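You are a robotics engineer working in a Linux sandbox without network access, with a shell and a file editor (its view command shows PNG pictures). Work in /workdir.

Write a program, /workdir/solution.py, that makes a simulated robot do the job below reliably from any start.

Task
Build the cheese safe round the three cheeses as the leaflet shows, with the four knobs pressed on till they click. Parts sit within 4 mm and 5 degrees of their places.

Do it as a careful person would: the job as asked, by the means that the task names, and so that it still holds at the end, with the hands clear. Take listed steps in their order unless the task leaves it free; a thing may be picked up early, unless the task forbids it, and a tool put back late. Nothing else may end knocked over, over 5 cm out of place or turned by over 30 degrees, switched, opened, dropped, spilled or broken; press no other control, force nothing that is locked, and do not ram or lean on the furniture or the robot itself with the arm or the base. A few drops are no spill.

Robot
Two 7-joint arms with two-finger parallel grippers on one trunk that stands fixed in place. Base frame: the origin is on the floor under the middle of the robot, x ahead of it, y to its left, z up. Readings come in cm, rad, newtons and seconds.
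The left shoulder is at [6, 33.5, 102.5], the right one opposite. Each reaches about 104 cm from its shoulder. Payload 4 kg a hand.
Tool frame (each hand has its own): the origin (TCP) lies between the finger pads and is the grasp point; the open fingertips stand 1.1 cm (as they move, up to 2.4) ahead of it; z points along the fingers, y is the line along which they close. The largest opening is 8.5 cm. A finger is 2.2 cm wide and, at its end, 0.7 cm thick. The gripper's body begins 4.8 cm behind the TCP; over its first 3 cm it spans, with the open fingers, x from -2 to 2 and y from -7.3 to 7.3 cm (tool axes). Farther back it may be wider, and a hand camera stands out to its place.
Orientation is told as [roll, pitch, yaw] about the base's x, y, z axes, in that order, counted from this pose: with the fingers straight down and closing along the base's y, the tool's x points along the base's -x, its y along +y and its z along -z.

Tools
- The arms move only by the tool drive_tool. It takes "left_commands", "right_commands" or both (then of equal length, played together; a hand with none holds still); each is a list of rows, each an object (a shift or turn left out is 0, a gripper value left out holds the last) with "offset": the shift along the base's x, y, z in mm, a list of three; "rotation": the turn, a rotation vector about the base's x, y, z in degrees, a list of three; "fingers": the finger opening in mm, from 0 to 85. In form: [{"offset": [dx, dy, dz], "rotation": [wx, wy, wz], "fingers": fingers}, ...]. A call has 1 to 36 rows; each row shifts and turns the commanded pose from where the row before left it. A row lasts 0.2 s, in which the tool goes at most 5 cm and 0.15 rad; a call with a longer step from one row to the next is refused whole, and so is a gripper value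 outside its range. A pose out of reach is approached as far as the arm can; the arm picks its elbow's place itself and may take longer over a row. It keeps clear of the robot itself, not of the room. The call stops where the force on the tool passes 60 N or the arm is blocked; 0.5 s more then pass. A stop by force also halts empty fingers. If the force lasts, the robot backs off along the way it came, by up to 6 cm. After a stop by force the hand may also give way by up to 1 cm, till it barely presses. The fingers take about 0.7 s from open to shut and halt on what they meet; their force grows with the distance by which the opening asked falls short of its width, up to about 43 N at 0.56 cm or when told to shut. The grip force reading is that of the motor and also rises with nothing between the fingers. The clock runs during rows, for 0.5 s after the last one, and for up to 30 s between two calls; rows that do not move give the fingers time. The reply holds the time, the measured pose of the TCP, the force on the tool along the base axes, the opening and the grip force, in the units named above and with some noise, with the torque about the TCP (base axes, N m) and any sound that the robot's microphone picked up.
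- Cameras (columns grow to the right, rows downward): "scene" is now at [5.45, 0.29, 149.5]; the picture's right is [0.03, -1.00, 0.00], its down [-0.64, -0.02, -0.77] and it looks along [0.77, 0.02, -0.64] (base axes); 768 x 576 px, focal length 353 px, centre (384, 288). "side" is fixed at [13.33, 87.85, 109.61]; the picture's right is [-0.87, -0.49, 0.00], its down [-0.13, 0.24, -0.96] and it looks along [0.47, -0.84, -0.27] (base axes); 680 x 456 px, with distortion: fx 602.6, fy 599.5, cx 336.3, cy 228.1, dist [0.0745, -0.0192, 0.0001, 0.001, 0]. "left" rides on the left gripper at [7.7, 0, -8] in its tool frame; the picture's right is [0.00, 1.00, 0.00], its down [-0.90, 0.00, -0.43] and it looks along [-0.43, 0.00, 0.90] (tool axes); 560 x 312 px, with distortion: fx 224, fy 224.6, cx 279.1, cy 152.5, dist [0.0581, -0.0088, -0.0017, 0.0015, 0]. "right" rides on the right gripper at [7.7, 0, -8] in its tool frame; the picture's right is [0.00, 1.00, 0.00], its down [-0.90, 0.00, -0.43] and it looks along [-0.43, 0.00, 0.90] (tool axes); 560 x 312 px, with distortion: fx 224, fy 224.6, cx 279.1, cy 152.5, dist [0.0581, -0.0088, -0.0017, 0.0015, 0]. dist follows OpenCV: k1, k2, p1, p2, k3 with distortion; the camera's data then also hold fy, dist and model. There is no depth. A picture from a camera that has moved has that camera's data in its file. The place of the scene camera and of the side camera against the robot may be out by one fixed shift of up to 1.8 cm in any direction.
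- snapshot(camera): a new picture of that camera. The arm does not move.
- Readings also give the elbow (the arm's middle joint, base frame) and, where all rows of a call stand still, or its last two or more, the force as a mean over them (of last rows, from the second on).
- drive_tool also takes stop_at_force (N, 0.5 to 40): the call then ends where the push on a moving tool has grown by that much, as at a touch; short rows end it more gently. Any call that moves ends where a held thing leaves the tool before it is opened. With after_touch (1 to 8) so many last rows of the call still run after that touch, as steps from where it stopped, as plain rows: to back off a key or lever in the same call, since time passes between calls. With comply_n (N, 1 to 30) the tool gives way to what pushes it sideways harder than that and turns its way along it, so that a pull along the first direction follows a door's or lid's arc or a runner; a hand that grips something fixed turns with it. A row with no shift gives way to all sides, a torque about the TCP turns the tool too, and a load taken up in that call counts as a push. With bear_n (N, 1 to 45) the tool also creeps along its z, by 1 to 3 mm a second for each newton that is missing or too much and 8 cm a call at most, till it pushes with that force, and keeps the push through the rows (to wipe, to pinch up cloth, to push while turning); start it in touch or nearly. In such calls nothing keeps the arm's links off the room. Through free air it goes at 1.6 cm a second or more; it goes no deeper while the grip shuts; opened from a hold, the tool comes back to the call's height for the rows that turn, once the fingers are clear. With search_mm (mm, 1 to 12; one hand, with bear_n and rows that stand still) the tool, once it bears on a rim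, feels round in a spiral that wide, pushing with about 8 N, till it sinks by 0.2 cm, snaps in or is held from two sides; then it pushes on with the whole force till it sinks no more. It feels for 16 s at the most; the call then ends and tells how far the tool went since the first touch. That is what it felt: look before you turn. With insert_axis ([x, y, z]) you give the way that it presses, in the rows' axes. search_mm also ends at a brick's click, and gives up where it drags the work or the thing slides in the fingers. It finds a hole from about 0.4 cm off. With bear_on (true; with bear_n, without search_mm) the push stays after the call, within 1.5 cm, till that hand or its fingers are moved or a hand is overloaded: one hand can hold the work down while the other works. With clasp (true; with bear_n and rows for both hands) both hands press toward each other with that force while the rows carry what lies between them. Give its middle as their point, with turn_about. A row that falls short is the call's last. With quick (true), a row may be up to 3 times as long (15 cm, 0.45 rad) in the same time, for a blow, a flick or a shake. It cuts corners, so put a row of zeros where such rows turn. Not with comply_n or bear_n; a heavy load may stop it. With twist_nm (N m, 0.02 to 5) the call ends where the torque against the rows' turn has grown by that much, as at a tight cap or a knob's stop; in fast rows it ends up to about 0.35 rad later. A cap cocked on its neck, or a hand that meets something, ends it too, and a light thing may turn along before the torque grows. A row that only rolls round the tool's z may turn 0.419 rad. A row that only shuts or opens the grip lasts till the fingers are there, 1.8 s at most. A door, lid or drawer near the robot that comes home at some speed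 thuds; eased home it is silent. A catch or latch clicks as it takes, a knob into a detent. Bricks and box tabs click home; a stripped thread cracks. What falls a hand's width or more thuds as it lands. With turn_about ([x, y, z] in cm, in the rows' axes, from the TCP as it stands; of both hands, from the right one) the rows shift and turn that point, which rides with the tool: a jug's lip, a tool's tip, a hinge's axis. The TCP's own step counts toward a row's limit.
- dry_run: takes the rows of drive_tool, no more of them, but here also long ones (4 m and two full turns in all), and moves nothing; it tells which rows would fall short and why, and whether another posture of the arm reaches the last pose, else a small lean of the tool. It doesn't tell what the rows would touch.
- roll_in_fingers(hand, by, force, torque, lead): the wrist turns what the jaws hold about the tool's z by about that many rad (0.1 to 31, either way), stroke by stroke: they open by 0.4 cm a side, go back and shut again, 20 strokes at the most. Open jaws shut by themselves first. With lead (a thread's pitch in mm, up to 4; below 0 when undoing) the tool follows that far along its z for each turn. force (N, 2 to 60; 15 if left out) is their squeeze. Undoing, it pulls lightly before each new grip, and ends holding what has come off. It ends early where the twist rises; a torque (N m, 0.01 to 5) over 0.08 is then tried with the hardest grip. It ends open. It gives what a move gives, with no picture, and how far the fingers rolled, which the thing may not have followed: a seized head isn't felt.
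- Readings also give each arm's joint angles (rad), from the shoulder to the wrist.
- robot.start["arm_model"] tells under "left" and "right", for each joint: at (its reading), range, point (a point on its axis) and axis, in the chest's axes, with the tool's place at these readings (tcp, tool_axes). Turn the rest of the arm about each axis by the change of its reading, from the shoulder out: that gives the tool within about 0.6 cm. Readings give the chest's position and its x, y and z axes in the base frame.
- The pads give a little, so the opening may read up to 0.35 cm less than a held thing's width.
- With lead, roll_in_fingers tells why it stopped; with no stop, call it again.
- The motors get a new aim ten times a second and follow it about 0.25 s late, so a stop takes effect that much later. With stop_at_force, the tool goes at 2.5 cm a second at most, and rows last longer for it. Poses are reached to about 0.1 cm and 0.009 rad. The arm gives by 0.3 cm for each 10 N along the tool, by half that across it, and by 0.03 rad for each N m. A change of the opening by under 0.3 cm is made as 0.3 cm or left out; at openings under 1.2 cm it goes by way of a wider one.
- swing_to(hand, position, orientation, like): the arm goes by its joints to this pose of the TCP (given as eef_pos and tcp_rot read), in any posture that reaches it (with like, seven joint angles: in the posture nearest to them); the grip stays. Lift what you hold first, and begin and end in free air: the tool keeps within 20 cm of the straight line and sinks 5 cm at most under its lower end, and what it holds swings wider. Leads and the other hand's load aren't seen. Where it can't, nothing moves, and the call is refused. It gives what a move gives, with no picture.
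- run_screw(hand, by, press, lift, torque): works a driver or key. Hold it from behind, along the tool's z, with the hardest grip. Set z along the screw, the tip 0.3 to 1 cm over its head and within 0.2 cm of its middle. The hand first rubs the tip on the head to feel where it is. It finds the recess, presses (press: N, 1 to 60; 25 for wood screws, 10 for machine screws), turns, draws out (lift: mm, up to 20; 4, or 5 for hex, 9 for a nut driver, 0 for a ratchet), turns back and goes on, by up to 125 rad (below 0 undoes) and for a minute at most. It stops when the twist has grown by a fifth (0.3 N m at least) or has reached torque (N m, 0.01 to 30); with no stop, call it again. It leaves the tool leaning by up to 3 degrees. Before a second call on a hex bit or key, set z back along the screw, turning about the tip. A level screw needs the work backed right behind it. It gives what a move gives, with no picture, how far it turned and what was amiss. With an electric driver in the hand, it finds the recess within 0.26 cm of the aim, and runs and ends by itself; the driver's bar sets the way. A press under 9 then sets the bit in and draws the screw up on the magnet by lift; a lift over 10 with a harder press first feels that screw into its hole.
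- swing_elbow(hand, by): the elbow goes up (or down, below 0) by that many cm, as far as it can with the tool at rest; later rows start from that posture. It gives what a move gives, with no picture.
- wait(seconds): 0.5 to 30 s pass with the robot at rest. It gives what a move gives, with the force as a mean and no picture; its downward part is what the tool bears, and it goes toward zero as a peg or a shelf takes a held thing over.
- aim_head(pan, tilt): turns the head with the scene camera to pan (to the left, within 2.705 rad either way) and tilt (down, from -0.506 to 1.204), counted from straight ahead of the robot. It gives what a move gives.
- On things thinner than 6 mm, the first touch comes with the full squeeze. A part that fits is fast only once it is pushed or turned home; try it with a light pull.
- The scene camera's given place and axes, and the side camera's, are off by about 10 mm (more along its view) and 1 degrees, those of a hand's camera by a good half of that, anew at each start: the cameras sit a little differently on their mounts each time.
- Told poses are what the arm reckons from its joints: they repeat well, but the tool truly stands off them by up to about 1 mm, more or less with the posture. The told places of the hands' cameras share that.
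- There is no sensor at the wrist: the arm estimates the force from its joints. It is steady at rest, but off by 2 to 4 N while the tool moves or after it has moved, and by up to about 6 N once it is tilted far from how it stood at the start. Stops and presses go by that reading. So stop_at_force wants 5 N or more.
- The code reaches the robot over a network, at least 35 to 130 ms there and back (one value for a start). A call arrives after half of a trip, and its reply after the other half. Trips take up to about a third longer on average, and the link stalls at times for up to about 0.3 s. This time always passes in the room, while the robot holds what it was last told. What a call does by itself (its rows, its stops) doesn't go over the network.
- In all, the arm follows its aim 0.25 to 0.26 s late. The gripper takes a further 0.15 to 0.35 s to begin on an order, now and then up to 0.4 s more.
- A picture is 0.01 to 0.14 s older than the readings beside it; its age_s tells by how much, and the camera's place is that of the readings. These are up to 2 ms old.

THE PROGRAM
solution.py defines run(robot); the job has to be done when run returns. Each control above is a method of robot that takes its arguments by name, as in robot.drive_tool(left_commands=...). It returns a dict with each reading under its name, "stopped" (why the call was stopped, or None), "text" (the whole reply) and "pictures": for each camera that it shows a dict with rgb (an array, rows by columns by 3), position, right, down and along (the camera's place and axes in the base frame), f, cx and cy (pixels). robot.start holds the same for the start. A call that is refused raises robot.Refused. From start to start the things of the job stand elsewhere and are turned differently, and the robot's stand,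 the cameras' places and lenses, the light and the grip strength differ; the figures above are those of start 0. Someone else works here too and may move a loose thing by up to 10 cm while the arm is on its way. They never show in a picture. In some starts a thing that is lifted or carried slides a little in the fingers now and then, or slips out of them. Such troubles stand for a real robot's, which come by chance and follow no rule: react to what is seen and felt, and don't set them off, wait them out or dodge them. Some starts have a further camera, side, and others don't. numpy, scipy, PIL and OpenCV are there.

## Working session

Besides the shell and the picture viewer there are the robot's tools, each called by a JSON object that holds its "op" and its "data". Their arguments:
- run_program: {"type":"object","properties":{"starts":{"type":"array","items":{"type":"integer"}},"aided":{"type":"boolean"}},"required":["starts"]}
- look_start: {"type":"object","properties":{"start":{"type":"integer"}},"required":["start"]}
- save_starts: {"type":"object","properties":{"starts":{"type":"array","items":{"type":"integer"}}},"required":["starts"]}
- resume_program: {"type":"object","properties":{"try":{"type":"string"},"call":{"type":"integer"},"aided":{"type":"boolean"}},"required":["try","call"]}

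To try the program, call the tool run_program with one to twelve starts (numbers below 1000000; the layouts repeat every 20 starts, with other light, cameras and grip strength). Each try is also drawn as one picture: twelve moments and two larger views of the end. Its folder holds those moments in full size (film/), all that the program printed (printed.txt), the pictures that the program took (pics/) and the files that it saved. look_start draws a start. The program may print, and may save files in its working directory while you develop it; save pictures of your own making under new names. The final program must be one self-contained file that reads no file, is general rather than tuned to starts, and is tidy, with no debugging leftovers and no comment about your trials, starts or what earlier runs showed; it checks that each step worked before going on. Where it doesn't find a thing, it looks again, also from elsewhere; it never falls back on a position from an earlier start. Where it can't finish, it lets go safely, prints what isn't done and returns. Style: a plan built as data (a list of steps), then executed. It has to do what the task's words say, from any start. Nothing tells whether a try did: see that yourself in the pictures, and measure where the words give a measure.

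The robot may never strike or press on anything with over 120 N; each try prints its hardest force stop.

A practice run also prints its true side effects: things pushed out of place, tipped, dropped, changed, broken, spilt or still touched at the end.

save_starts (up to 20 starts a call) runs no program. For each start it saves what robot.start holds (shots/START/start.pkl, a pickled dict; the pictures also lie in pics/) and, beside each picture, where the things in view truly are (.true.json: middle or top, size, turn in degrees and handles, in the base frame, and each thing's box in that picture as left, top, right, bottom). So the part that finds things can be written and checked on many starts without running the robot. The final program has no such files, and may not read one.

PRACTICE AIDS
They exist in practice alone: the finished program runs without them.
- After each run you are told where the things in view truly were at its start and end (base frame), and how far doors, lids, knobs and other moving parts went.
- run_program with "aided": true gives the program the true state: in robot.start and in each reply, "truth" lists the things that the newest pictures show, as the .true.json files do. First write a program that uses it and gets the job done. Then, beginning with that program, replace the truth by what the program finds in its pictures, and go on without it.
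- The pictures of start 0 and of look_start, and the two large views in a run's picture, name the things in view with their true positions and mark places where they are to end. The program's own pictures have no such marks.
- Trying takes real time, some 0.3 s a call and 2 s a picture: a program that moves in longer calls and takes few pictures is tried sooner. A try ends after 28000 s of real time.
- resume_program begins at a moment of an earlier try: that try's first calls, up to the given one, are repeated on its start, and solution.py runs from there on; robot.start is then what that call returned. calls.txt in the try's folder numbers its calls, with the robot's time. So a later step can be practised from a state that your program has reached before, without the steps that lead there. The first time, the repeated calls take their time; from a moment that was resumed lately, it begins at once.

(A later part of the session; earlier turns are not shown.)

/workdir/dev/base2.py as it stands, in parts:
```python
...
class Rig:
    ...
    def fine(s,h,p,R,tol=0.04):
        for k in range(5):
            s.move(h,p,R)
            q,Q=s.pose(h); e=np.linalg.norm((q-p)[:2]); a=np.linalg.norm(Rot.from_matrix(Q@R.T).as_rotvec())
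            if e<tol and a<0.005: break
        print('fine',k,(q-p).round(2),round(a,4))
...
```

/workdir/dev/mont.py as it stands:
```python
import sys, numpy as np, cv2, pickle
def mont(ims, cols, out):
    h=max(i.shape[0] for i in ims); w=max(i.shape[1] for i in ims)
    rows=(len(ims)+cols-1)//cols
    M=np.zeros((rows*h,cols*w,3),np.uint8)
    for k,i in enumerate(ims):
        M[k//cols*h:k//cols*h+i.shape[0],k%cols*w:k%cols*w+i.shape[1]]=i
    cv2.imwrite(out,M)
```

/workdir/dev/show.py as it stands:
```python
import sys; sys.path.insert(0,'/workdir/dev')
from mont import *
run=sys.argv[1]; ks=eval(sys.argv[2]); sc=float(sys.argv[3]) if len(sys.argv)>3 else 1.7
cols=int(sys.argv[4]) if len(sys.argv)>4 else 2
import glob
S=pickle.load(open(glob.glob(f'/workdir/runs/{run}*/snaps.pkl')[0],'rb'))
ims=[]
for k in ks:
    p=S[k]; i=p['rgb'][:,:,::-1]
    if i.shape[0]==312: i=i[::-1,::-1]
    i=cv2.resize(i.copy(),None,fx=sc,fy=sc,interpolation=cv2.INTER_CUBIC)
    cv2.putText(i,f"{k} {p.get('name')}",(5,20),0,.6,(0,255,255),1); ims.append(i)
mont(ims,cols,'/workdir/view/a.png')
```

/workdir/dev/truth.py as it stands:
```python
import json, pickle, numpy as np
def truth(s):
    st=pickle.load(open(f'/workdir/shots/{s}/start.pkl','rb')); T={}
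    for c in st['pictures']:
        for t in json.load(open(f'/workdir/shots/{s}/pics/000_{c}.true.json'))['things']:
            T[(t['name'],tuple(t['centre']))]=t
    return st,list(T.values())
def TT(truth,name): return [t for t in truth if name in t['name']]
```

```bash
cd /workdir; cat > dev/base3.py <<'EOF'
import numpy as np, cv2, pickle, time
from scipy.spatial.transform import Rotation as Rot
R0=np.diag([-1.,1,-1]); D0=np.diag([1.,-1,-1])
def rz(a): return Rot.from_euler('z',a,degrees=True).as_matrix()
def ry(a): return Rot.from_euler('y',a,degrees=True).as_matrix()
def rx(a): return Rot.from_euler('x',a,degrees=True).as_matrix()
def wrap(a): return (a+180)%360-180
def orient(h,lean=0,pitch=0): return rz(h)@rx(pitch)@ry(-lean)@D0
def heading(R): return np.degrees(np.arctan2(R[0,1],-R[1,1]))
SH={'left':np.array([6,33.5,102.5]),'right':np.array([6,-33.5,102.5])}
LOG=open('log.txt','w')
def log(*a): print(*a,file=LOG,flush=True)
class Rig:
    def __init__(s,robot):
        s.r=robot; s.last=robot.start; s.saved=[]; s.truth=robot.start.get('truth'); s.keys=set(robot.start)
    def pose(s,h):
        return np.array(s.last[h+'_eef_pos'],float), Rot.from_euler('xyz',s.last[h+'_tcp_rot']).as_matrix()@R0
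    def rep(s,h,tag):
        r=s.last
        extra={k:v for k,v in r.items() if k not in s.keys and 'allow a turn' not in k}
        if tag or r['stopped'] or extra:
            log(tag,r['clock'],r[h+'_eef_pos'],r[h+'_tcp_rot'],'F',r[h+'_force'],'w',r[h+'_width'],r[h+'_grip_force'],'J',np.round(r[h+'_joint angles'],2).tolist(),r['stopped'],extra)
    def drive(s,h,rows,tag=None,**kw):
        s.last=r=s.r.drive_tool(**{h+'_commands':rows},**kw); s.rep(h,tag)
        s.truth=r.get('truth')
        return r
    def swing(s,h,p,R,like=None,tag='swing'):
        kw={} if like is None else {'like':list(like)}
        s.last=s.r.swing_to(hand=h,position=list(map(float,p)),orientation=list(Rot.from_matrix(R@R0).as_euler('xyz')),**kw); s.rep(h,tag)
    def move(s,h,p,R=None,fingers=None,step=4.5,tag=None,**kw):
        p0,Ra=s.pose(h); p=np.array(p,float)
        R=Ra if R is None else R
        ha,hb=heading(Ra),heading(R); dy=hb-ha
        ta=rz(-ha)@Ra; tb=rz(-hb)@R; w=Rot.from_matrix(tb@ta.T).as_rotvec()
        d=p-p0
        n=int(max(1,np.ceil(np.linalg.norm(d)/step),np.ceil((np.linalg.norm(w)+abs(np.radians(dy)))/0.14)))
        Rs=[rz(ha+dy*k/n)@Rot.from_rotvec(w*k/n).as_matrix()@ta for k in range(n+1)]
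        rows=[{'offset':list(d*10/n),'rotation':list(Rot.from_matrix(Rs[k+1]@Rs[k].T).as_rotvec(degrees=True))} for k in range(n)]
        if fingers is not None: rows[0]['fingers']=fingers
        for k in range(0,n,36):
            s.drive(h,rows[k:k+36],tag,**kw)
        return s.last
    def grip(s,h,mm,tag=None): return s.drive(h,[{'fingers':mm}],tag)
    def snap(s,c,name=None,wait=True):
        if wait: s.last=s.r.wait(seconds=0.5)
        r=s.r.snapshot(camera=c)
        p=dict(r['pictures'][c]); p['truth']=r.get('truth'); p['cam']=c
        p['name']=name; p['last']={k:v for k,v in s.last.items() if k not in('pictures','truth')}
        s.saved.append(p); s.truth=r.get('truth')
        return p
    def dump(s):
        pickle.dump(s.saved,open('snaps.pkl','wb'))
def TT(truth,name): return [t for t in truth if name in t['name']]
def pr(truth,name): log('   truth',[(t['centre'],t['yaw'],t['tilt']) for t in TT(truth,name)])
def run(robot):
    g=Rig(robot)
    try: job(g,robot)
    finally: g.dump()
EOF
cat > dev/e7.py <<'EOF'
def job(g,robot):
    for h,s in (('left',1),('right',-1)):
        g.rep(h,'start')
        try: g.swing(h,[42,s*36,104],orient(0),[0,0.3,0,1.5,0,1.35,0])
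        except robot.Refused as e: log('refused',e)
    g.snap('scene','scene')
    h='right'
    for p,hd,l in (([50,-25,101],0,0),([50,-25,101],90,0),([50,-25,101],-90,0),([55,0,101],-90,0),([55,0,101],0,0),([55,0,101],90,0),([55,0,101],150,0),([58,5,95],0,20),([58,5,95],90,20),([40,-30,90],0,0),([40,-30,90],-110,0),([55,-5,95],0,0)):
        g.move(h,p,orient(hd,l),tag='to %s'%((p,hd,l),))
    def e(r): return r[h+'_eef_pos'],r[h+'_tcp_rot']
    for k in range(10): log('small',e(g.drive(h,[{'offset':[0.3,0,0]}])))
    for k in range(3): log('zero',e(g.drive(h,[{'offset':[0,0,0]}])))
    for k in range(10): log('small-',e(g.drive(h,[{'offset':[-0.3,0,0]}])))
    for k in range(10):
        log('updown',e(g.drive(h,[{'offset':[0.3*(k>3),0,5]},{'offset':[0,0,0]},{'offset':[0,0,-2.5]},{'offset':[0,0,-2.5]}])))
        if k%3==0: log('   wait',e(robot.wait(seconds=0.5)))
    for k in range(8): log('down',e(g.drive(h,[{'offset':[0,0,-2]}]*2)))
    g.move(h,[42,-36,104],orient(0),tag='home')
    h='left'
    for p,hd,l in (([50,25,101],0,0),([50,25,101],90,0),([50,25,101],-90,0),([55,0,101],-90,0),([55,0,101],0,0),([55,0,101],90,0)):
        g.move(h,p,orient(hd,l),tag='to %s'%((p,hd,l),))
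EOF
cat dev/base3.py dev/e7.py > solution.py
```

```text
(no output)
```

{"op": "run_program", "data": {"starts": [10,18]}}

```text
start 10: the program ran to its end; ended at 120 s after 68 calls; force stops 0; side effects: none; picture: runs/011_start10/film.png
truly, at the start (base frame, cm): cheese safe floor middle [53.7, 5.8, 75.3], turned -88.0 degrees; grooved post middle [44.5, -18.0, 81.4], turned -95.0 degrees; grooved post middle [44.0, -23.1, 81.4], turned -5.0 degrees; grooved post middle [43.5, -28.3, 81.4], turned -95.0 degrees; grooved post middle [43.1, -33.5, 81.4], turned -5.0 degrees; gauze panel middle [49.8, -26.3, 79.3], turned -95.0 degrees; gauze panel middle [53.8, -26.6, 79.3], turned -95.0 degrees; gauze panel middle [57.8, -27.0, 79.3], turned -95.0 degrees; sliding gauze door middle [62.1, -27.4, 81.1], turned -95.0 degrees; small camembert middle [39.0, 45.3, 75.7], turned 0.0 degrees; blue cheese wedge middle [39.0, 37.5, 76.0], turned 0.0 degrees; waxed gouda block middle [39.0, 30.6, 75.7], turned 0.0 degrees; cheese safe roof middle [54.7, 38.0, 76.5], turned -90.0 degrees; brass knob middle [38.3, -17.4, 75.4], turned -95.0 degrees; brass knob middle [37.8, -22.6, 75.4], turned -95.0 degrees; brass knob middle [37.4, -27.8, 75.4], turned -95.0 degrees
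truly, at the end (base frame, cm): cheese safe floor middle [53.7, 5.8, 75.3], turned -88.0 degrees; grooved post middle [44.5, -18.0, 81.4], turned -95.0 degrees; grooved post middle [44.0, -23.1, 81.4], turned -5.0 degrees; grooved post middle [43.5, -28.3, 81.4], turned -95.0 degrees; grooved post middle [43.1, -33.5, 81.4], turned -5.0 degrees; gauze panel middle [49.8, -26.3, 79.3], turned -95.0 degrees; gauze panel middle [53.8, -26.6, 79.3], turned -95.0 degrees; gauze panel middle [57.8, -27.0, 79.3], turned -95.0 degrees; sliding gauze door middle [62.1, -27.4, 81.1], turned -95.0 degrees; small camembert middle [39.0, 45.3, 75.7], turned 0.0 degrees; blue cheese wedge middle [39.0, 37.5, 76.0], turned 0.0 degrees; waxed gouda block middle [39.0, 30.6, 75.7], turned 0.0 degrees; cheese safe roof middle [54.7, 38.0, 76.5], turned -90.0 degrees; brass knob middle [38.3, -17.4, 75.4], turned -95.0 degrees; brass knob middle [37.8, -22.6, 75.4], turned -95.0 degrees; brass knob middle [37.4, -27.8, 75.4], turned -95.0 degrees

start 18: the program ran to its end; ended at 121 s after 68 calls; force stops 0; side effects: none; picture: runs/011_start18/film.png
truly, at the start (base frame, cm): cheese safe floor middle [67.1, -2.9, 75.3], turned -90.0 degrees; grooved post middle [61.5, -29.7, 81.4], turned -97.0 degrees; grooved post middle [60.9, -34.9, 81.4], turned -7.0 degrees; grooved post middle [60.3, -40.1, 81.4], turned -97.0 degrees; grooved post middle [59.7, -45.2, 81.4], turned -7.0 degrees; gauze panel middle [66.7, -38.2, 79.3], turned -97.0 degrees; gauze panel middle [70.6, -38.7, 79.3], turned -97.0 degrees; gauze panel middle [74.6, -39.2, 79.3], turned -97.0 degrees; sliding gauze door middle [78.9, -39.7, 81.1], turned -97.0 degrees; small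 camembert middle [54.9, 35.8, 75.7], turned 1.0 degrees; blue cheese wedge middle [54.9, 28.0, 76.0], turned 1.0 degrees; waxed gouda block middle [55.0, 21.1, 75.7], turned 1.0 degrees; cheese safe roof middle [70.6, 28.6, 76.5], turned -89.0 degrees; brass knob middle [55.4, -29.0, 75.4], turned -97.0 degrees; brass knob middle [54.8, -34.2, 75.4], turned -97.0 degrees; brass knob middle [54.1, -39.3, 75.4], turned -97.0 degrees
truly, at the end (base frame, cm): cheese safe floor middle [67.1, -2.9, 75.3], turned -90.0 degrees; grooved post middle [61.5, -29.7, 81.4], turned -97.0 degrees; grooved post middle [60.9, -34.9, 81.4], turned -7.0 degrees; grooved post middle [60.3, -40.1, 81.4], turned -97.0 degrees; grooved post middle [59.7, -45.2, 81.4], turned -7.0 degrees; gauze panel middle [66.7, -38.2, 79.3], turned -97.0 degrees; gauze panel middle [70.6, -38.7, 79.3], turned -97.0 degrees; gauze panel middle [74.6, -39.2, 79.3], turned -97.0 degrees; sliding gauze door middle [78.9, -39.7, 81.1], turned -97.0 degrees; small camembert middle [54.9, 35.8, 75.7], turned 1.0 degrees; blue cheese wedge middle [54.9, 28.0, 76.0], turned 1.0 degrees; waxed gouda block middle [55.0, 21.1, 75.7], turned 1.0 degrees; cheese safe roof middle [70.6, 28.6, 76.5], turned -89.0 degrees; brass knob middle [55.4, -29.0, 75.4], turned -97.0 degrees; brass knob middle [54.8, -34.2, 75.4], turned -97.0 degrees; brass knob middle [54.1, -39.3, 75.4], turned -97.0 degrees
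```

```bash
cd /workdir; cut -c1-260 runs/011_start10/log.txt; head -20 runs/011_start18/log.txt | cut -c1-260; python3 dev/show.py 011_start18 '[0]' 1.3 1
```

```text
start 0.0 [46.81, 27.71, 103.18] [0.004, -0.002, 0.0] F [0.0, 0.0, 0.0] w 8.51 0.0 J [2.38, -0.82, 1.43, 1.62, 0.82, 1.64, 2.2] None {}
swing 7.2 [41.99, 35.99, 104.01] [-0.003, 0.0, -3.142] F [-0.4, -0.6, 1.2] w 8.51 0.0 J [-0.1, 0.14, -0.02, 1.72, 0.01, 1.27, 0.08] None {}
start 7.2 [51.69, -16.71, 102.64] [-0.002, 0.0, -0.002] F [1.3, 1.0, 0.2] w 8.51 0.1 J [-0.06, 0.53, -0.68, 1.34, 0.33, 1.39, 2.53] None {}
swing 15.0 [42.06, -36.01, 103.99] [0.002, -0.001, -3.14] F [1.1, 0.1, 0.1] w 8.51 0.0 J [-0.14, 0.15, -0.06, 1.72, 0.01, 1.28, 0.08] None {}
to ([50, -25, 101], 0, 0) 17.5 [49.91, -24.94, 101.01] [0.004, -0.003, -3.14] F [0.0, 0.8, 0.3] w 8.51 0.1 J [0.09, 0.37, -0.13, 1.52, 0.05, 1.26, -0.22] None {}
to ([50, -25, 101], 90, 0) 20.5 [50.04, -25.02, 101.02] [-0.005, 0.003, -1.576] F [0.2, -0.3, -0.4] w 8.51 0.0 J [-0.16, 0.41, -0.5, 1.51, 0.2, 1.27, 1.21] None {}
to ([50, -25, 101], -90, 0) 25.6 [50.07, -24.97, 101.08] [-0.004, 0.002, 1.572] F [1.1, 0.1, -0.5] w 8.51 0.1 J [0.3, 0.36, 0.17, 1.53, -0.06, 1.25, -1.69] None {}
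to ([55, 0, 101], -90, 0) 28.2 [55.03, -0.12, 100.97] [0.0, -0.004, 1.573] F [1.2, -1.0, 0.3] w 8.51 0.1 J [0.64, 0.71, 0.13, 0.93, -0.09, 1.5, -2.11] None {}
to ([55, 0, 101], 0, 0) 31.9 [54.91, 0.09, 100.96] [0.003, 0.003, 3.142] F [1.2, 0.3, -1.1] w 8.51 0.0 J [0.5, 0.73, -0.22, 0.92, 0.15, 1.5, -0.68] None {}
to ([55, 0, 101], 90, 0) 34.9 [55.03, -0.07, 101.01] [0.004, 0.0, -1.571] F [-0.6, 0.1, -0.6] w 8.51 0.0 J [0.38, 0.77, -0.54, 0.91, 0.37, 1.53, 0.78] None {}
to ([55, 0, 101], 150, 0) 37.0 [55.08, -0.01, 100.99] [-0.005, -0.001, -0.52] F [0.6, 2.3, -0.7] w 8.51 0.1 J [0.31, 0.83, -0.76, 0.89, 0.53, 1.59, 1.75] None {}
to ([58, 5, 95], 0, 20) 42.0 [57.98, 5.1, 95.06] [-0.002, 0.351, 3.134] F [1.0, -0.6, 1.7] w 8.51 0.1 J [0.72, 0.69, -0.04, 1.23, 0.31, 0.98, -0.9] None {}
to ([58, 5, 95], 90, 20) 45.0 [57.96, 4.93, 94.91] [0.005, 0.347, -1.567] F [-0.4, -0.4, 0.5] w 8.51 0.0 J [0.17, 0.86, -0.72, 1.1, 0.28, 1.11, 0.84] None {}
to ([40, -30, 90], 0, 0) 48.5 [39.96, -29.83, 90.06] [-0.007, 0.002, 3.138] F [0.0, -0.4, -1.0] w 8.51 0.0 J [-0.12, 0.29, -0.24, 2.06, 0.09, 0.8, -0.18] None {}
to ([40, -30, 90], -110, 0) 51.9 [39.98, -30.07, 90.0] [0.004, 0.0, 1.222] F [0.6, 0.2, 1.4] w 8.51 0.1 J [0.23, 0.28, 0.18, 2.07, -0.07, 0.8, -1.92] None {}
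to ([55, -5, 95], 0, 0) 55.2 [54.99, -4.93, 95.02] [-0.002, -0.005, -3.133] F [0.8, -1.0, -0.4] w 8.51 0.0 J [0.36, 0.71, -0.31, 1.18, 0.2, 1.29, -0.65] None {}
small ([55.03, -4.93, 95.08], [-0.005, -0.004, -3.137])
small ([55.0, -4.94, 95.08], [-0.003, -0.005, -3.137])
small ([55.09, -4.93, 95.07], [-0.003, -0.005, -3.137])
small ([55.08, -4.93, 95.06], [-0.003, -0.005, -3.137])
small ([55.09, -4.93, 95.06], [-0.003, -0.005, -3.137])
small ([55.08, -4.93, 95.06], [-0.003, -0.005, -3.137])
small ([55.21, -4.93, 95.08], [-0.003, -0.005, -3.137])
small ([55.2, -4.93, 95.08], [-0.003, -0.005, -3.137])
small ([55.2, -4.93, 95.09], [-0.003, -0.005, -3.137])
small ([55.33, -5.02, 95.09], [-0.003, -0.005, -3.137])
None 63.8 [55.32, -5.01, 95.08] [-0.003, -0.005, -3.137] F [-1.5, -0.4, -0.2] w 8.51 0.0 J [0.36, 0.71, -0.31, 1.17, 0.2, 1.3, -0.64] None {'left_mean force': [-0.31, -0.13, 0.03], 'right_mean force': [-1.52, -0.41, -0.24]}
zero ([55.32, -5.01, 95.08], [-0.003, -0.005, -3.137])
None 64.6 [55.33, -5.01, 95.09] [-0.003, -0.005, -3.137] F [-1.5, -0.4, -0.3] w 8.51 0.0 J [0.36, 0.71, -0.31, 1.17, 0.2, 1.3, -0.64] None {'left_mean force': [-0.29, -0.13, 0.02], 'right_mean force': [-1.51, -0.39, -0.25]}
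zero ([55.33, -5.01, 95.09], [-0.003, -0.005, -3.137])
None 65.3 [55.33, -5.01, 95.09] [-0.003, -0.005, -3.137] F [-1.5, -0.4, -0.3] w 8.51 0.1 J [0.36, 0.71, -0.31, 1.17, 0.2, 1.3, -0.64] None {'left_mean force': [-0.29, -0.11, 0.03], 'right_mean force': [-1.52, -0.37, -0.27]}
zero ([55.33, -5.01, 95.09], [-0.003, -0.005, -3.137])
small- ([55.33, -5.01, 95.09], [-0.003, -0.005, -3.137])
small- ([55.19, -4.91, 95.07], [-0.003, -0.005, -3.137])
small- ([55.19, -4.91, 95.07], [-0.003, -0.005, -3.137])
small- ([55.19, -4.92, 95.07], [-0.003, -0.005, -3.137])
small- ([55.1, -4.93, 95.08], [-0.003, -0.005, -3.137])
small- ([55.11, -4.93, 95.08], [-0.003, -0.005, -3.137])
small- ([55.1, -4.93, 95.08], [-0.003, -0.005, -3.137])
small- ([55.01, -4.95, 95.07], [-0.003, -0.005, -3.137])
small- ([55.04, -4.96, 95.05], [-0.003, -0.005, -3.137])
small- ([54.93, -4.96, 95.03], [-0.003, -0.005, -3.137])
updown ([54.98, -4.95, 95.08], [-0.003, -0.005, -3.137])
   wait ([54.98, -4.95, 95.08], [-0.003, -0.005, -3.137])
updown ([55.01, -4.94, 95.08], [-0.003, -0.005, -3.137])
updown ([55.01, -4.93, 95.04], [-0.003, -0.005, -3.137])
updown ([54.98, -4.94, 95.01], [-0.003, -0.005, -3.137])
   wait ([54.98, -4.94, 95.06], [-0.003, -0.005, -3.137])
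updown ([54.97, -4.94, 95.03], [-0.003, -0.005, -3.137])
updown ([55.04, -4.92, 95.01], [-0.003, -0.005, -3.137])
updown ([55.08, -4.96, 94.99], [-0.003, -0.005, -3.137])
   wait ([55.09, -4.94, 95.08], [-0.003, -0.005, -3.137])
updown ([55.07, -4.95, 95.03], [-0.003, -0.005, -3.137])
updown ([55.16, -4.94, 95.01], [-0.003, -0.005, -3.137])
updown ([55.16, -4.94, 95.05], [-0.003, -0.005, -3.137])
   wait ([55.15, -4.94, 95.06], [-0.003, -0.005, -3.137])
down ([55.15, -4.94, 94.65], [-0.003, -0.005, -3.137])
down ([55.12, -4.94, 94.21], [-0.003, -0.005, -3.137])
down ([55.16, -4.93, 93.81], [-0.003, -0.005, -3.137])
down ([55.16, -4.92, 93.49], [-0.003, -0.005, -3.137])
down ([55.12, -4.95, 93.06], [-0.003, -0.005, -3.137])
down ([55.12, -4.94, 92.63], [-0.003, -0.005, -3.137])
down ([55.15, -4.92, 92.32], [-0.003, -0.005, -3.137])
down ([55.15, -5.02, 91.83], [-0.003, -0.005, -3.137])
home 100.9 [41.92, -35.93, 104.06] [0.002, 0.01, 3.14] F [1.9, -0.7, -2.4] w 8.51 0.0 J [-0.3, 0.14, -0.25, 1.73, 0.04, 1.26, 0.04] None {}
to ([50, 25, 101], 0, 0) 103.0 [50.0, 25.16, 100.95] [0.002, -0.003, -3.14] F [-0.4, 0.2, 1.0] w 8.51 0.0 J [0.06, 0.37, -0.16, 1.52, 0.06, 1.25, -0.23] None {}
to ([50, 25, 101], 90, 0) 106.8 [50.01, 24.89, 100.94] [-0.002, 0.0, -1.573] F [-0.3, 0.7, -0.1] w 8.51 0.0 J [0.29, 0.36, 0.16, 1.53, -0.06, 1.25, -1.69] None {}
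to ([50, 25, 101], -90, 0) 111.9 [50.0, 24.93, 100.96] [-0.002, -0.002, 1.567] F [0.6, 0.8, 0.5] w 8.51 0.1 J [-0.14, 0.4, -0.47, 1.52, 0.19, 1.26, 1.22] None {}
to ([55, 0, 101], -90, 0) 113.8 [54.95, -0.07, 100.97] [0.004, 0.0, 1.574] F [-0.8, 1.5, 1.1] w 8.51 0.1 J [0.42, 0.76, -0.44, 0.91, 0.29, 1.53, 0.81] None {}
to ([55, 0, 101], 0, 0) 116.8 [54.96, 0.08, 101.09] [-0.002, 0.002, -3.138] F [0.1, 0.1, -0.2] w 8.51 0.1 J [0.55, 0.72, -0.09, 0.92, 0.06, 1.5, -0.63] None {}
to ([55, 0, 101], 90, 0) 119.8 [54.95, -0.06, 100.91] [0.002, -0.002, -1.571] F [0.2, -0.2, 0.3] w 8.51 0.2 J [0.69, 0.72, 0.22, 0.94, -0.14, 1.5, -2.08] None {}
start 0.0 [52.64, 13.49, 99.88] [0.0, 0.0, 0.0] F [0.0, 0.0, 0.0] w 8.53 0.0 J [0.1, 0.56, -0.51, 1.33, 0.27, 1.32, 2.53] None {}
swing 7.9 [41.99, 36.0, 104.01] [-0.003, -0.004, -3.142] F [-0.8, -0.2, 0.3] w 8.53 0.1 J [-0.15, 0.15, -0.07, 1.72, 0.02, 1.28, 0.07] None {}
start 7.9 [35.53, -69.72, 102.07] [0.002, 0.0, 0.002] F [-0.2, 0.1, 0.0] w 8.53 0.1 J [-0.93, 0.41, -0.06, 1.42, 0.02, 1.31, -2.26] None {}
swing 15.4 [41.98, -36.01, 103.99] [0.003, 0.0, -3.142] F [0.3, 1.7, -0.2] w 8.53 0.0 J [-0.17, 0.15, -0.1, 1.72, 0.02, 1.27, 0.07] None {}
to ([50, -25, 101], 0, 0) 18.1 [50.05, -24.89, 100.98] [0.001, -0.002, -3.141] F [0.4, 0.2, 0.1] w 8.53 0.0 J [0.06, 0.37, -0.17, 1.52, 0.07, 1.25, -0.24] None {}
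to ([50, -25, 101], 90, 0) 21.1 [50.0, -25.13, 101.04] [-0.005, 0.001, -1.571] F [-0.1, 1.6, 0.3] w 8.53 0.1 J [-0.16, 0.41, -0.49, 1.51, 0.2, 1.27, 1.22] None {}
to ([50, -25, 101], -90, 0) 26.3 [50.0, -24.84, 100.99] [-0.002, -0.002, 1.569] F [0.8, 1.9, -1.3] w 8.53 0.0 J [0.3, 0.36, 0.17, 1.53, -0.06, 1.25, -1.69] None {}
to ([55, 0, 101], -90, 0) 28.1 [55.0, 0.07, 100.98] [0.0, 0.005, 1.569] F [1.0, 0.8, 0.6] w 8.53 0.0 J [0.65, 0.72, 0.13, 0.92, -0.09, 1.51, -2.12] None {}
to ([55, 0, 101], 0, 0) 31.1 [55.06, -0.18, 101.0] [0.003, 0.0, -3.136] F [0.1, 0.9, -0.4] w 8.53 0.0 J [0.5, 0.73, -0.22, 0.92, 0.15, 1.51, -0.67] None {}
to ([55, 0, 101], 90, 0) 34.1 [54.93, -0.07, 100.98] [0.0, -0.004, -1.567] F [0.2, 1.7, -0.2] w 8.53 0.0 J [0.38, 0.77, -0.53, 0.91, 0.36, 1.54, 0.78] None {}
to ([55, 0, 101], 150, 0) 36.3 [54.94, 0.03, 100.97] [0.0, 0.004, -0.529] F [0.6, -0.2, -0.4] w 8.53 0.0 J [0.3, 0.82, -0.76, 0.9, 0.53, 1.58, 1.74] None {}
to ([58, 5, 95], 0, 20) 41.3 [58.05, 5.12, 95.09] [0.002, 0.351, 3.142] F [-0.4, 1.1, 1.9] w 8.53 0.0 J [0.72, 0.69, -0.04, 1.23, 0.32, 0.98, -0.9] None {}
to ([58, 5, 95], 90, 20) 44.3 [58.07, 4.99, 94.9] [0.0, 0.349, -1.574] F [1.7, 2.6, -0.7] w 8.53 0.0 J [0.17, 0.86, -0.72, 1.1, 0.28, 1.12, 0.84] None {}
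to ([40, -30, 90], 0, 0) 47.7 [39.94, -30.03, 90.07] [-0.005, -0.002, -3.14] F [2.3, 0.9, 1.7] w 8.53 0.0 J [-0.12, 0.29, -0.24, 2.06, 0.09, 0.8, -0.18] None {}
to ([40, -30, 90], -110, 0) 51.2 [40.03, -30.0, 90.04] [0.003, -0.003, 1.222] F [-0.5, 0.5, -0.1] w 8.53 0.0 J [0.23, 0.28, 0.18, 2.07, -0.08, 0.8, -1.92] None {}
to ([55, -5, 95], 0, 0) 54.6 [55.0, -4.89, 94.94] [0.0, 0.004, -3.14] F [1.3, 1.6, -0.8] w 8.53 0.0 J [0.37, 0.7, -0.3, 1.18, 0.2, 1.28, -0.66] None {}
small ([54.95, -4.91, 94.9], [0.0, 0.004, -3.14])
small ([55.01, -4.91, 94.94], [0.0, 0.002, -3.142])
small ([55.0, -4.91, 94.96], [0.0, 0.004, -3.142])
small ([55.12, -4.9, 94.98], [0.0, 0.004, -3.142])
```

View /workdir/view/a.png

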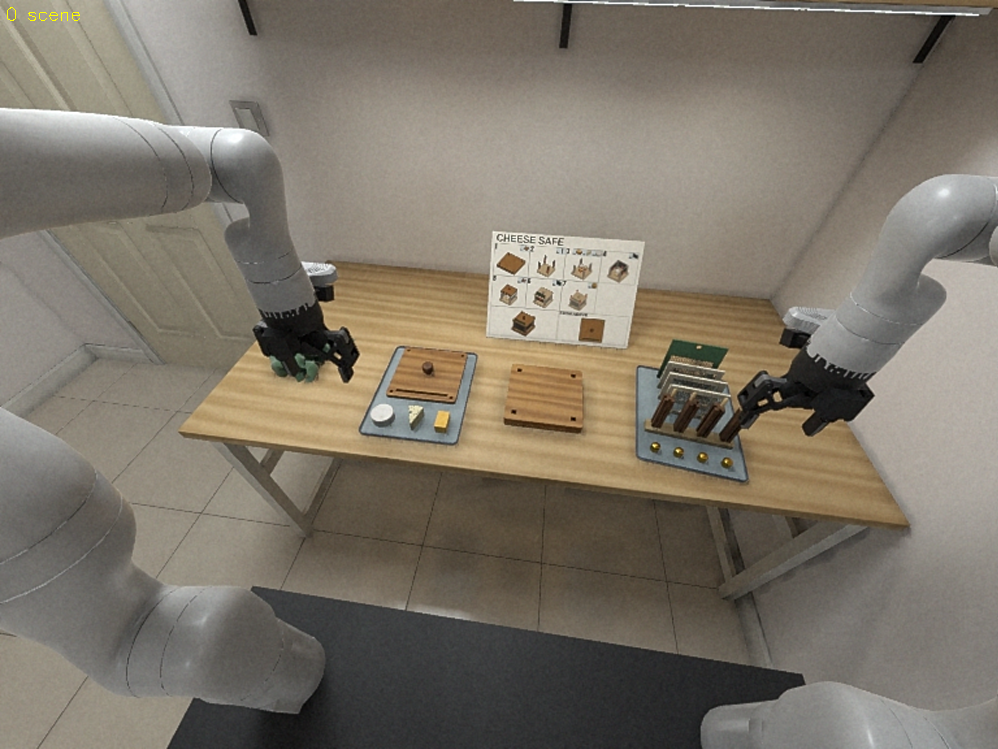

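```bash
cd /workdir
python3 dev/show.py 009_start31 '[2,6,7,11]' 1.7 2; python3 -c "
import pickle
S=pickle.load(open('runs/009_start31/snaps.pkl','rb')); print([(i,p['name']) for i,p in enumerate(S)])
S=pickle.load(open('runs/005_start10/snaps.pkl','rb')); print([(i,p['name'],p['cam']) for i,p in enumerate(S)])"
```

```text
[(0, 'calib'), (1, 'calib'), (2, 'calib'), (3, 'calib'), (4, 'calib'), (5, 'calib'), (6, 'post0'), (7, 'post0'), (8, 'pregrip'), (9, 'grip'), (10, 'held'), (11, 'above'), (12, 'in'), (13, 'done'), (14, 'post1'), (15, 'post1'), (16, 'pregrip'), (17, 'grip'), (18, 'held'), (19, 'above'), (20, 'in'), (21, 'done'), (22, 'post2'), (23, 'post2'), (24, 'pregrip'), (25, 'grip'), (26, 'held'), (27, 'above'), (28, 'in'), (29, 'done'), (30, 'post3'), (31, 'post3'), (32, 'pregrip'), (33, 'grip'), (34, 'held'), (35, 'above'), (36, 'in'), (37, 'done')]Traceback (most recent call last):
  File "<string>", line 4, in <module>
    S=pickle.load(open('runs/005_start10/snaps.pkl','rb')); print([(i,p['name'],p['cam']) for i,p in enumerate(S)])
                                                                                ~^^^^^^^
KeyError: 'cam'
```

View /workdir/view/a.png

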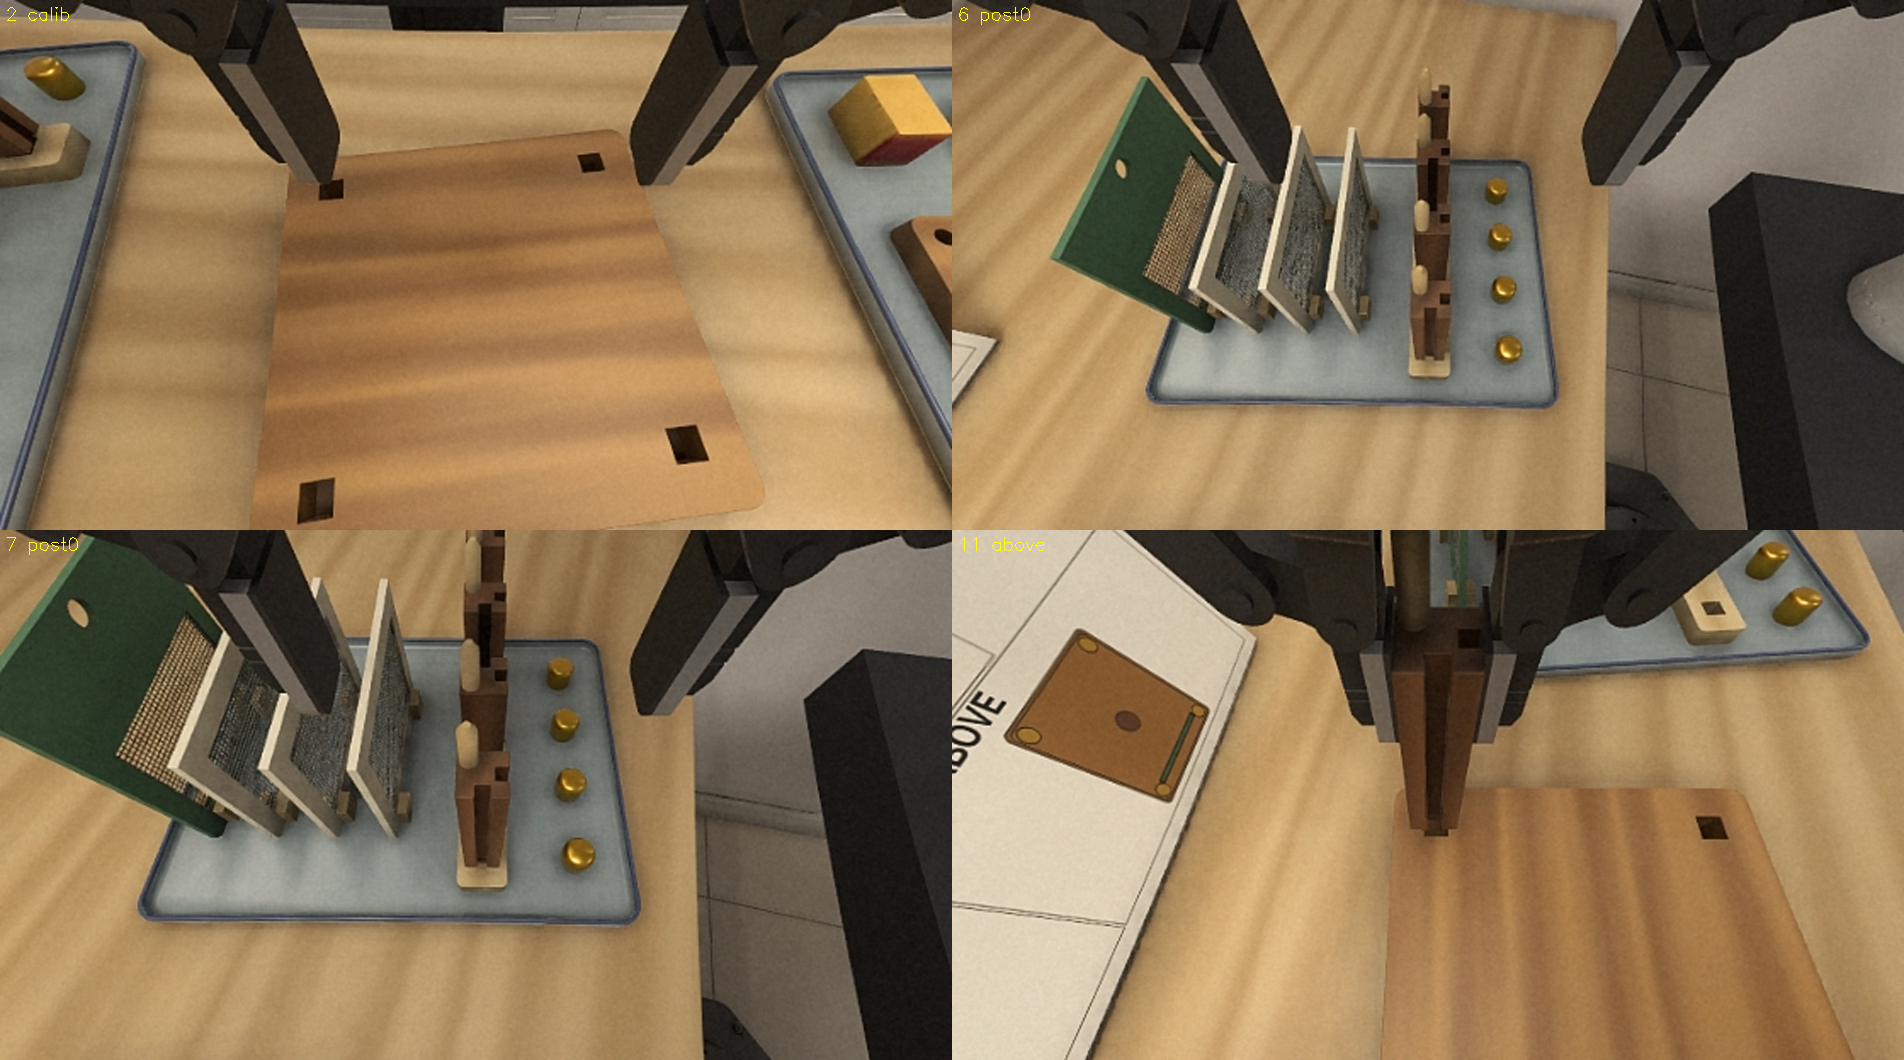

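```bash
cd /workdir; cat dev/mont.py; python3 - <<'EOF'
import sys; sys.path.insert(0,'dev')
from truth import *; from mont import *
ims=[]
for s in range(20):
    st,T=truth(s); p=st['pictures']['scene']; f=np.array(TT(T,'floor')[0]['centre'])-p['position']
    u=int(p['cx']+p['f']*(f@p['right'])/(f@p['along'])); v=int(p['cy']+p['f']*(f@p['down'])/(f@p['along']))
    i=cv2.getRectSubPix(p['rgb'][:,:,::-1].copy(),(460,180),(u,v)); cv2.putText(i,str(s),(5,20),0,.6,(0,255,255),1); ims.append(i)
mont(ims,4,'view/a.png')
EOF
```

```text
import sys, numpy as np, cv2, pickle
def mont(ims, cols, out):
    h=max(i.shape[0] for i in ims); w=max(i.shape[1] for i in ims)
    rows=(len(ims)+cols-1)//cols
    M=np.zeros((rows*h,cols*w,3),np.uint8)
    for k,i in enumerate(ims):
        M[k//cols*h:k//cols*h+i.shape[0],k%cols*w:k%cols*w+i.shape[1]]=i
    cv2.imwrite(out,M)
```

View /workdir/view/a.png

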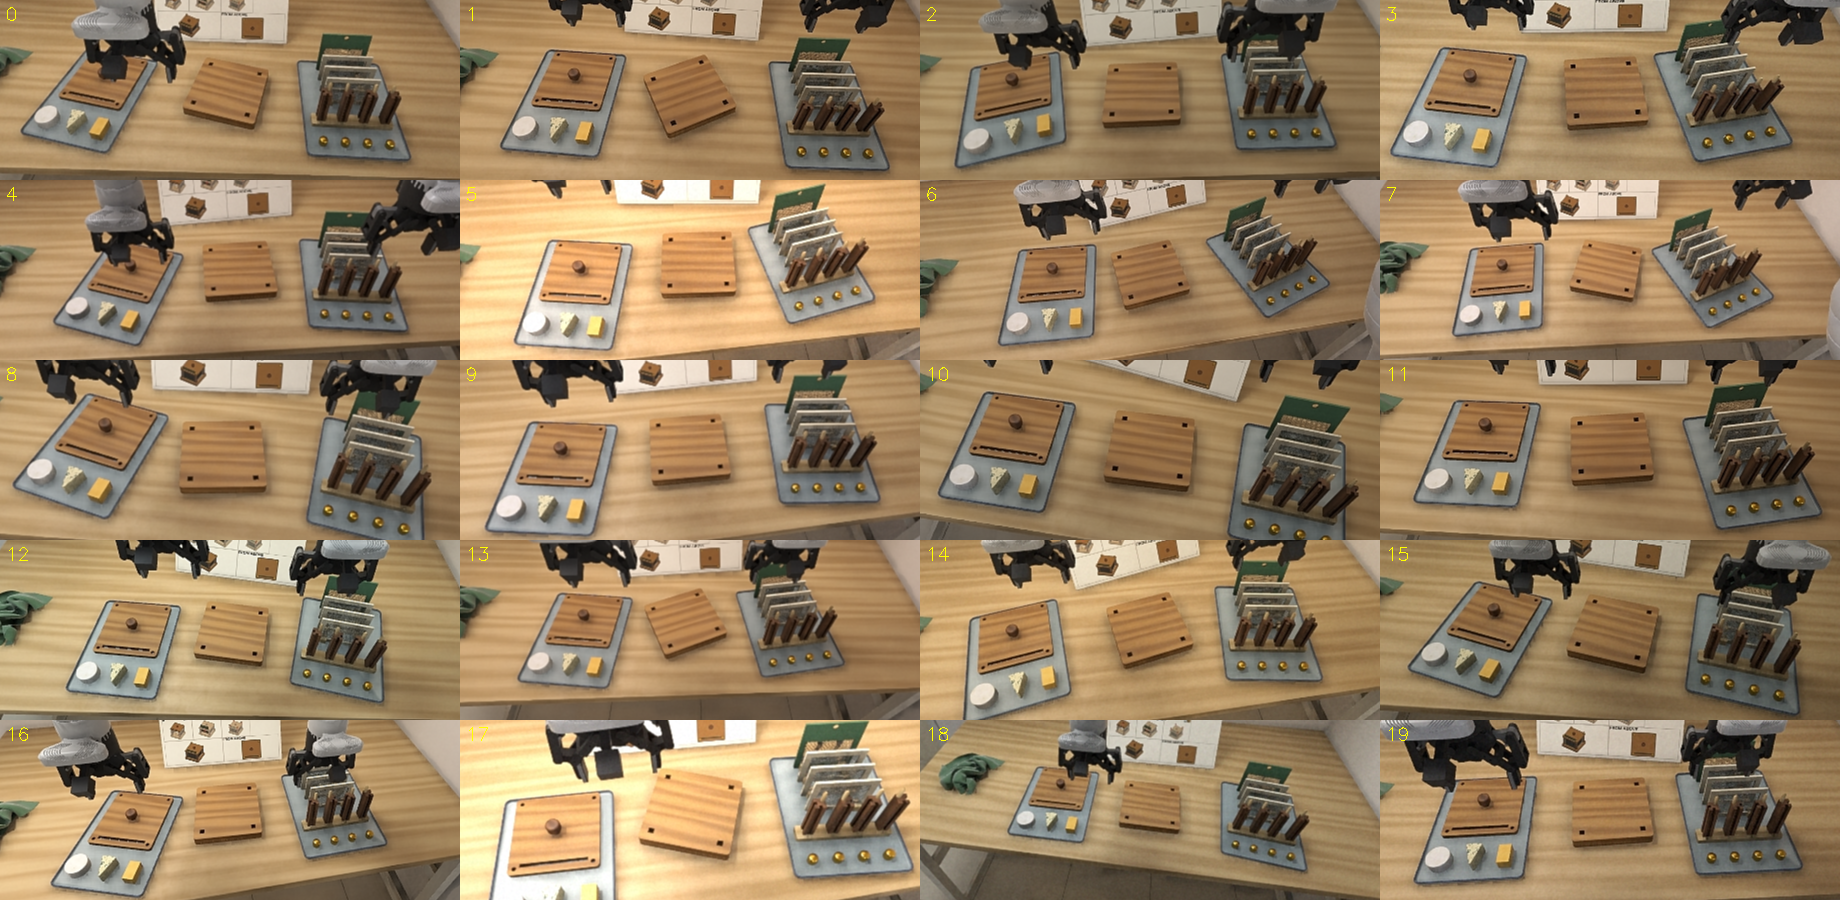

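```bash
cd /workdir; cat > dev/e8.py <<'EOF'
CAM=np.array([7.7,0,-8]); AX=np.array([-0.431,0,0.902])
def view(g,h,t,hd,lean,dist,name,up=8):
    R=orient(hd,lean); a=np.radians(25.5-up); d=np.array([-np.sin(a),0,np.cos(a)])
    p=np.array(t,float)-R@(CAM+d*dist)
    g.move(h,p,R); g.snap(h,name); return p
def job(g,robot):
    T=robot.start['truth']
    for h,s in (('left',1),('right',-1)):
        g.swing(h,[38,s*42,108],orient(0),[0,0.3,0,1.5,0,1.35,0])
    g.snap('scene','scene'); T=g.truth
    f=TT(T,'floor')[0]; c=np.array(f['centre']); c[2]=76.6; a=f['yaw']+90
    posts=sorted(TT(T,'post'),key=lambda t:-t['centre'][1]); b=posts[0]['yaw']+90; B=rz(b)
    for h,s in (('right',-1),('left',1)):
        g.move(h,[45,s*10,104],orient(0))
        for hd,l,d in ((0,0,24),(-s*120,0,22),(-s*60,20,24),(s*90,0,22),(s*40,-20,24),(0,30,22),(-s*90,-25,24)):
            view(g,h,c,hd,l,d,'calib')
        g.move(h,[40,s*5,100],orient(0,0))
        for w in (60,40,22,5,0): g.grip(h,w); g.snap(h,'fingers')
        g.grip(h,85)
        if h=='right':
            g.move(h,[45,-20,104],orient(0))
            p0=np.array(posts[0]['centre']); p0[2]=0
            for off,hd,l,d in (([0,-7.8,86],0,0,20),([0,-7.8,86],0,25,20),([0,0,86],90,0,15),([0,0,86],45,0,16),([0,0,84],90,-30,20),([0,0,84],140,-30,20),([0,-15.6,86],-90,0,15),
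                               ([10,-7.8,84],90,0,22),([10,-7.8,84],0,10,22),([18,-7.8,87],90,0,17),([18,-7.8,84],20,-20,24),([10,-7.8,84],-90,0,22)):
                view(g,h,p0+B@off,b+hd,l,d,'parts')
            g.move(h,p0+B@[-6,0,100],orient(b+90))
            for off,hd,l,d in (([-6.2,0,76],90,0,14),([-6.2,0,76],90,-30,15)):
                view(g,h,p0+B@off,b+hd,l,d,'knob')
        else:
            g.move(h,[45,30,100],orient(0))
            r=TT(T,'roof')[0]; e=r['yaw']+90
            for hd,l,d in ((0,0,20),(0,25,18),(90,0,18),(-90,0,18),(-90,-30,22),(-130,-20,22)):
                view(g,h,r['centre'],e+hd,l,d,'roof')
            for n in ('camembert','wedge','gouda'):
                for hd,l,d in ((0,25,14),(-90,0,16),(45,-25,18),(-130,-25,18)):
                    view(g,h,TT(T,n)[0]['centre'],e+hd,l,d,n)
        g.move(h,g.pose(h)[0]*[1,1,0]+[0,0,102]); g.move(h,[38,s*42,108],orient(0))
EOF
cat dev/base3.py dev/e8.py > solution.py
```

```text
(no output)
```

{"op": "run_program", "data": {"starts": [31], "aided": true}}

```text
start 31: the program ran to its end; ended at 287 s after 185 calls; force stops 0; side effects: none; picture: runs/012_start31/film.png
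truly, at the start (base frame, cm): cheese safe floor middle [53.2, 5.3, 75.3], turned -82.0 degrees; grooved post middle [43.8, -21.0, 81.4], turned -78.0 degrees; grooved post middle [44.9, -26.1, 81.4], turned 12.0 degrees; grooved post middle [46.0, -31.2, 81.4], turned -78.0 degrees; grooved post middle [47.0, -36.3, 81.4], turned 12.0 degrees; gauze panel middle [51.4, -27.4, 79.3], turned -78.0 degrees; gauze panel middle [55.3, -26.6, 79.3], turned -78.0 degrees; gauze panel middle [59.2, -25.8, 79.3], turned -78.0 degrees; sliding gauze door middle [63.4, -24.9, 81.1], turned -78.0 degrees; small camembert middle [41.0, 44.0, 75.7], turned 1.0 degrees; blue cheese wedge middle [41.1, 36.2, 76.0], turned 1.0 degrees; waxed gouda block middle [41.2, 29.3, 75.7], turned 1.0 degrees; cheese safe roof middle [56.8, 36.9, 76.5], turned -89.0 degrees; brass knob middle [37.8, -22.3, 75.4], turned -78.0 degrees; brass knob middle [38.8, -27.3, 75.4], turned -78.0 degrees; brass knob middle [39.9, -32.4, 75.4], turned -78.0 degrees
truly, at the end (base frame, cm): cheese safe floor middle [53.2, 5.3, 75.3], turned -82.0 degrees; grooved post middle [43.3, -18.1, 81.4], turned -80.0 degrees; grooved post middle [44.5, -24.9, 81.4], turned 10.0 degrees; grooved post middle [45.1, -28.3, 81.4], turned -80.0 degrees; grooved post middle [46.0, -33.5, 81.4], turned 10.0 degrees; gauze panel middle [50.8, -25.7, 79.3], turned -80.0 degrees; gauze panel middle [54.8, -25.0, 79.3], turned -80.0 degrees; gauze panel middle [58.7, -24.3, 79.3], turned -80.0 degrees; sliding gauze door middle [63.1, -23.6, 81.1], turned -80.0 degrees; small camembert middle [41.0, 44.0, 75.7], turned 1.0 degrees; blue cheese wedge middle [41.1, 36.2, 76.0], turned 1.0 degrees; waxed gouda block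 middle [41.2, 29.3, 75.7], turned 1.0 degrees; cheese safe roof middle [56.8, 36.9, 76.5], turned -89.0 degrees; brass knob middle [37.4, -20.2, 75.4], turned -80.0 degrees; brass knob middle [38.3, -25.3, 75.4], turned -80.0 degrees; brass knob middle [39.2, -30.4, 75.4], turned -80.0 degrees
```

```bash
cd /workdir; cut -c1-300 runs/012_start31/log.txt | grep -v "mean force" | head -20; python3 dev/show.py 012 '[13,15,17,18,20,22]' 1.7 2
```

```text
swing 7.6 [38.03, 42.0, 107.98] [0.0, 0.001, -3.138] F [-0.4, 0.1, 0.2] w 8.52 0.1 J [-0.32, 0.06, -0.04, 1.69, 0.0, 1.39, 0.27] None {}
swing 14.7 [38.03, -41.99, 107.99] [0.002, 0.0, 3.142] F [-0.3, 2.0, 0.2] w 8.52 0.1 J [-0.27, 0.05, 0.0, 1.7, 0.0, 1.39, 0.28] None {}
None 49.3 [52.12, 10.54, 89.85] [-0.002, -0.316, -1.764] F [-2.6, -1.2, 1.9] w 8.52 0.0 J [0.83, 1.33, -0.29, 0.04, 0.46, 2.04, 0.6] None {'right hand out of reach, approached as far as the arm can': 'row 18 (row 18: joint 4, 6 at its end (1 is at the shoulder); short by 0.5 cm and 0.087 rad)'}
None 114.8 [66.41, -23.24, 97.72] [0.0, -0.291, -2.403] F [-1.3, -1.8, 3.2] w 8.52 0.1 J [0.24, 1.14, 0.12, 0.2, 0.05, 2.06, 0.58] None {'right hand out of reach, approached as far as the arm can': 'row 11 (row 11: joint 6 at its end (1 is at the shoulder); short by 0.5 cm and 0.087 rad)'}
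None 219.2 [36.9, 43.29, 79.87] [0.002, 0.382, 2.995] F [-0.5, 0.7, -2.8] w 8.49 0.1 J [-1.1, 0.62, -0.75, 2.53, -0.74, -0.25, 1.43] None {'left hand out of reach, approached as far as the arm can': 'row 21 (row 21: joint 4 at its end (1 is at the shoulder); short by 0.6 cm and 0.07 rad)'}
None 242.3 [36.2, 37.2, 80.31] [0.003, 0.304, 2.824] F [-0.1, 1.4, -3.2] w 8.49 0.1 J [-0.88, 0.55, -0.74, 2.53, -1.19, -0.21, 1.79] None {'left hand out of reach, approached as far as the arm can': 'row 21 (row 21: joint 4 at its end (1 is at the shoulder); short by 0.4 cm and 0.105 rad)'}
None 265.2 [36.6, 30.09, 80.14] [-0.003, 0.279, 2.773] F [-1.1, 1.2, -1.1] w 8.49 0.2 J [-0.64, 0.6, -0.87, 2.53, -1.33, -0.38, 1.66] None {'left hand out of reach, approached as far as the arm can': 'row 20 (row 20: joint 4 at its end (1 is at the shoulder); short by 0.4 cm and 0.105 rad)'}
None 270.3 [40.45, 31.86, 82.58] [0.002, 0.038, 1.747] F [-1.5, 0.7, -0.7] w 8.49 0.2 J [-0.66, 1.7, -2.1, 2.13, -1.75, -2.05, 3.06] None {'left hand out of reach, approached as far as the arm can': 'row 10 (row 10: joint 6, 7 at its end (1 is at the shoulder); short by 0.3 cm and 0.052 rad)'}
None 281.7 [40.4, 28.42, 84.91] [-0.001, -0.435, 1.438] F [0.7, -2.0, 0.1] w 8.49 0.1 J [-0.3, 1.38, -1.72, 2.05, -1.84, -2.05, 3.06] None {'left hand out of reach, approached as far as the arm can': 'row 19 (row 19: joint 6, 7 at its end (1 is at the shoulder); short by 0.1 cm and 0.14 rad)'}
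None 283.6 [40.2, 28.35, 86.13] [-0.002, -0.435, 1.44] F [0.3, 1.0, -1.4] w 8.49 0.0 J [-0.3, 1.36, -1.74, 2.04, -1.87, -2.05, 3.06] None {'left hand out of reach, approached as far as the arm can': 'row 1 (row 1: joint 6, 7 at its end (1 is at the shoulder); short by 3.1 cm and 0.0 rad)'}
```

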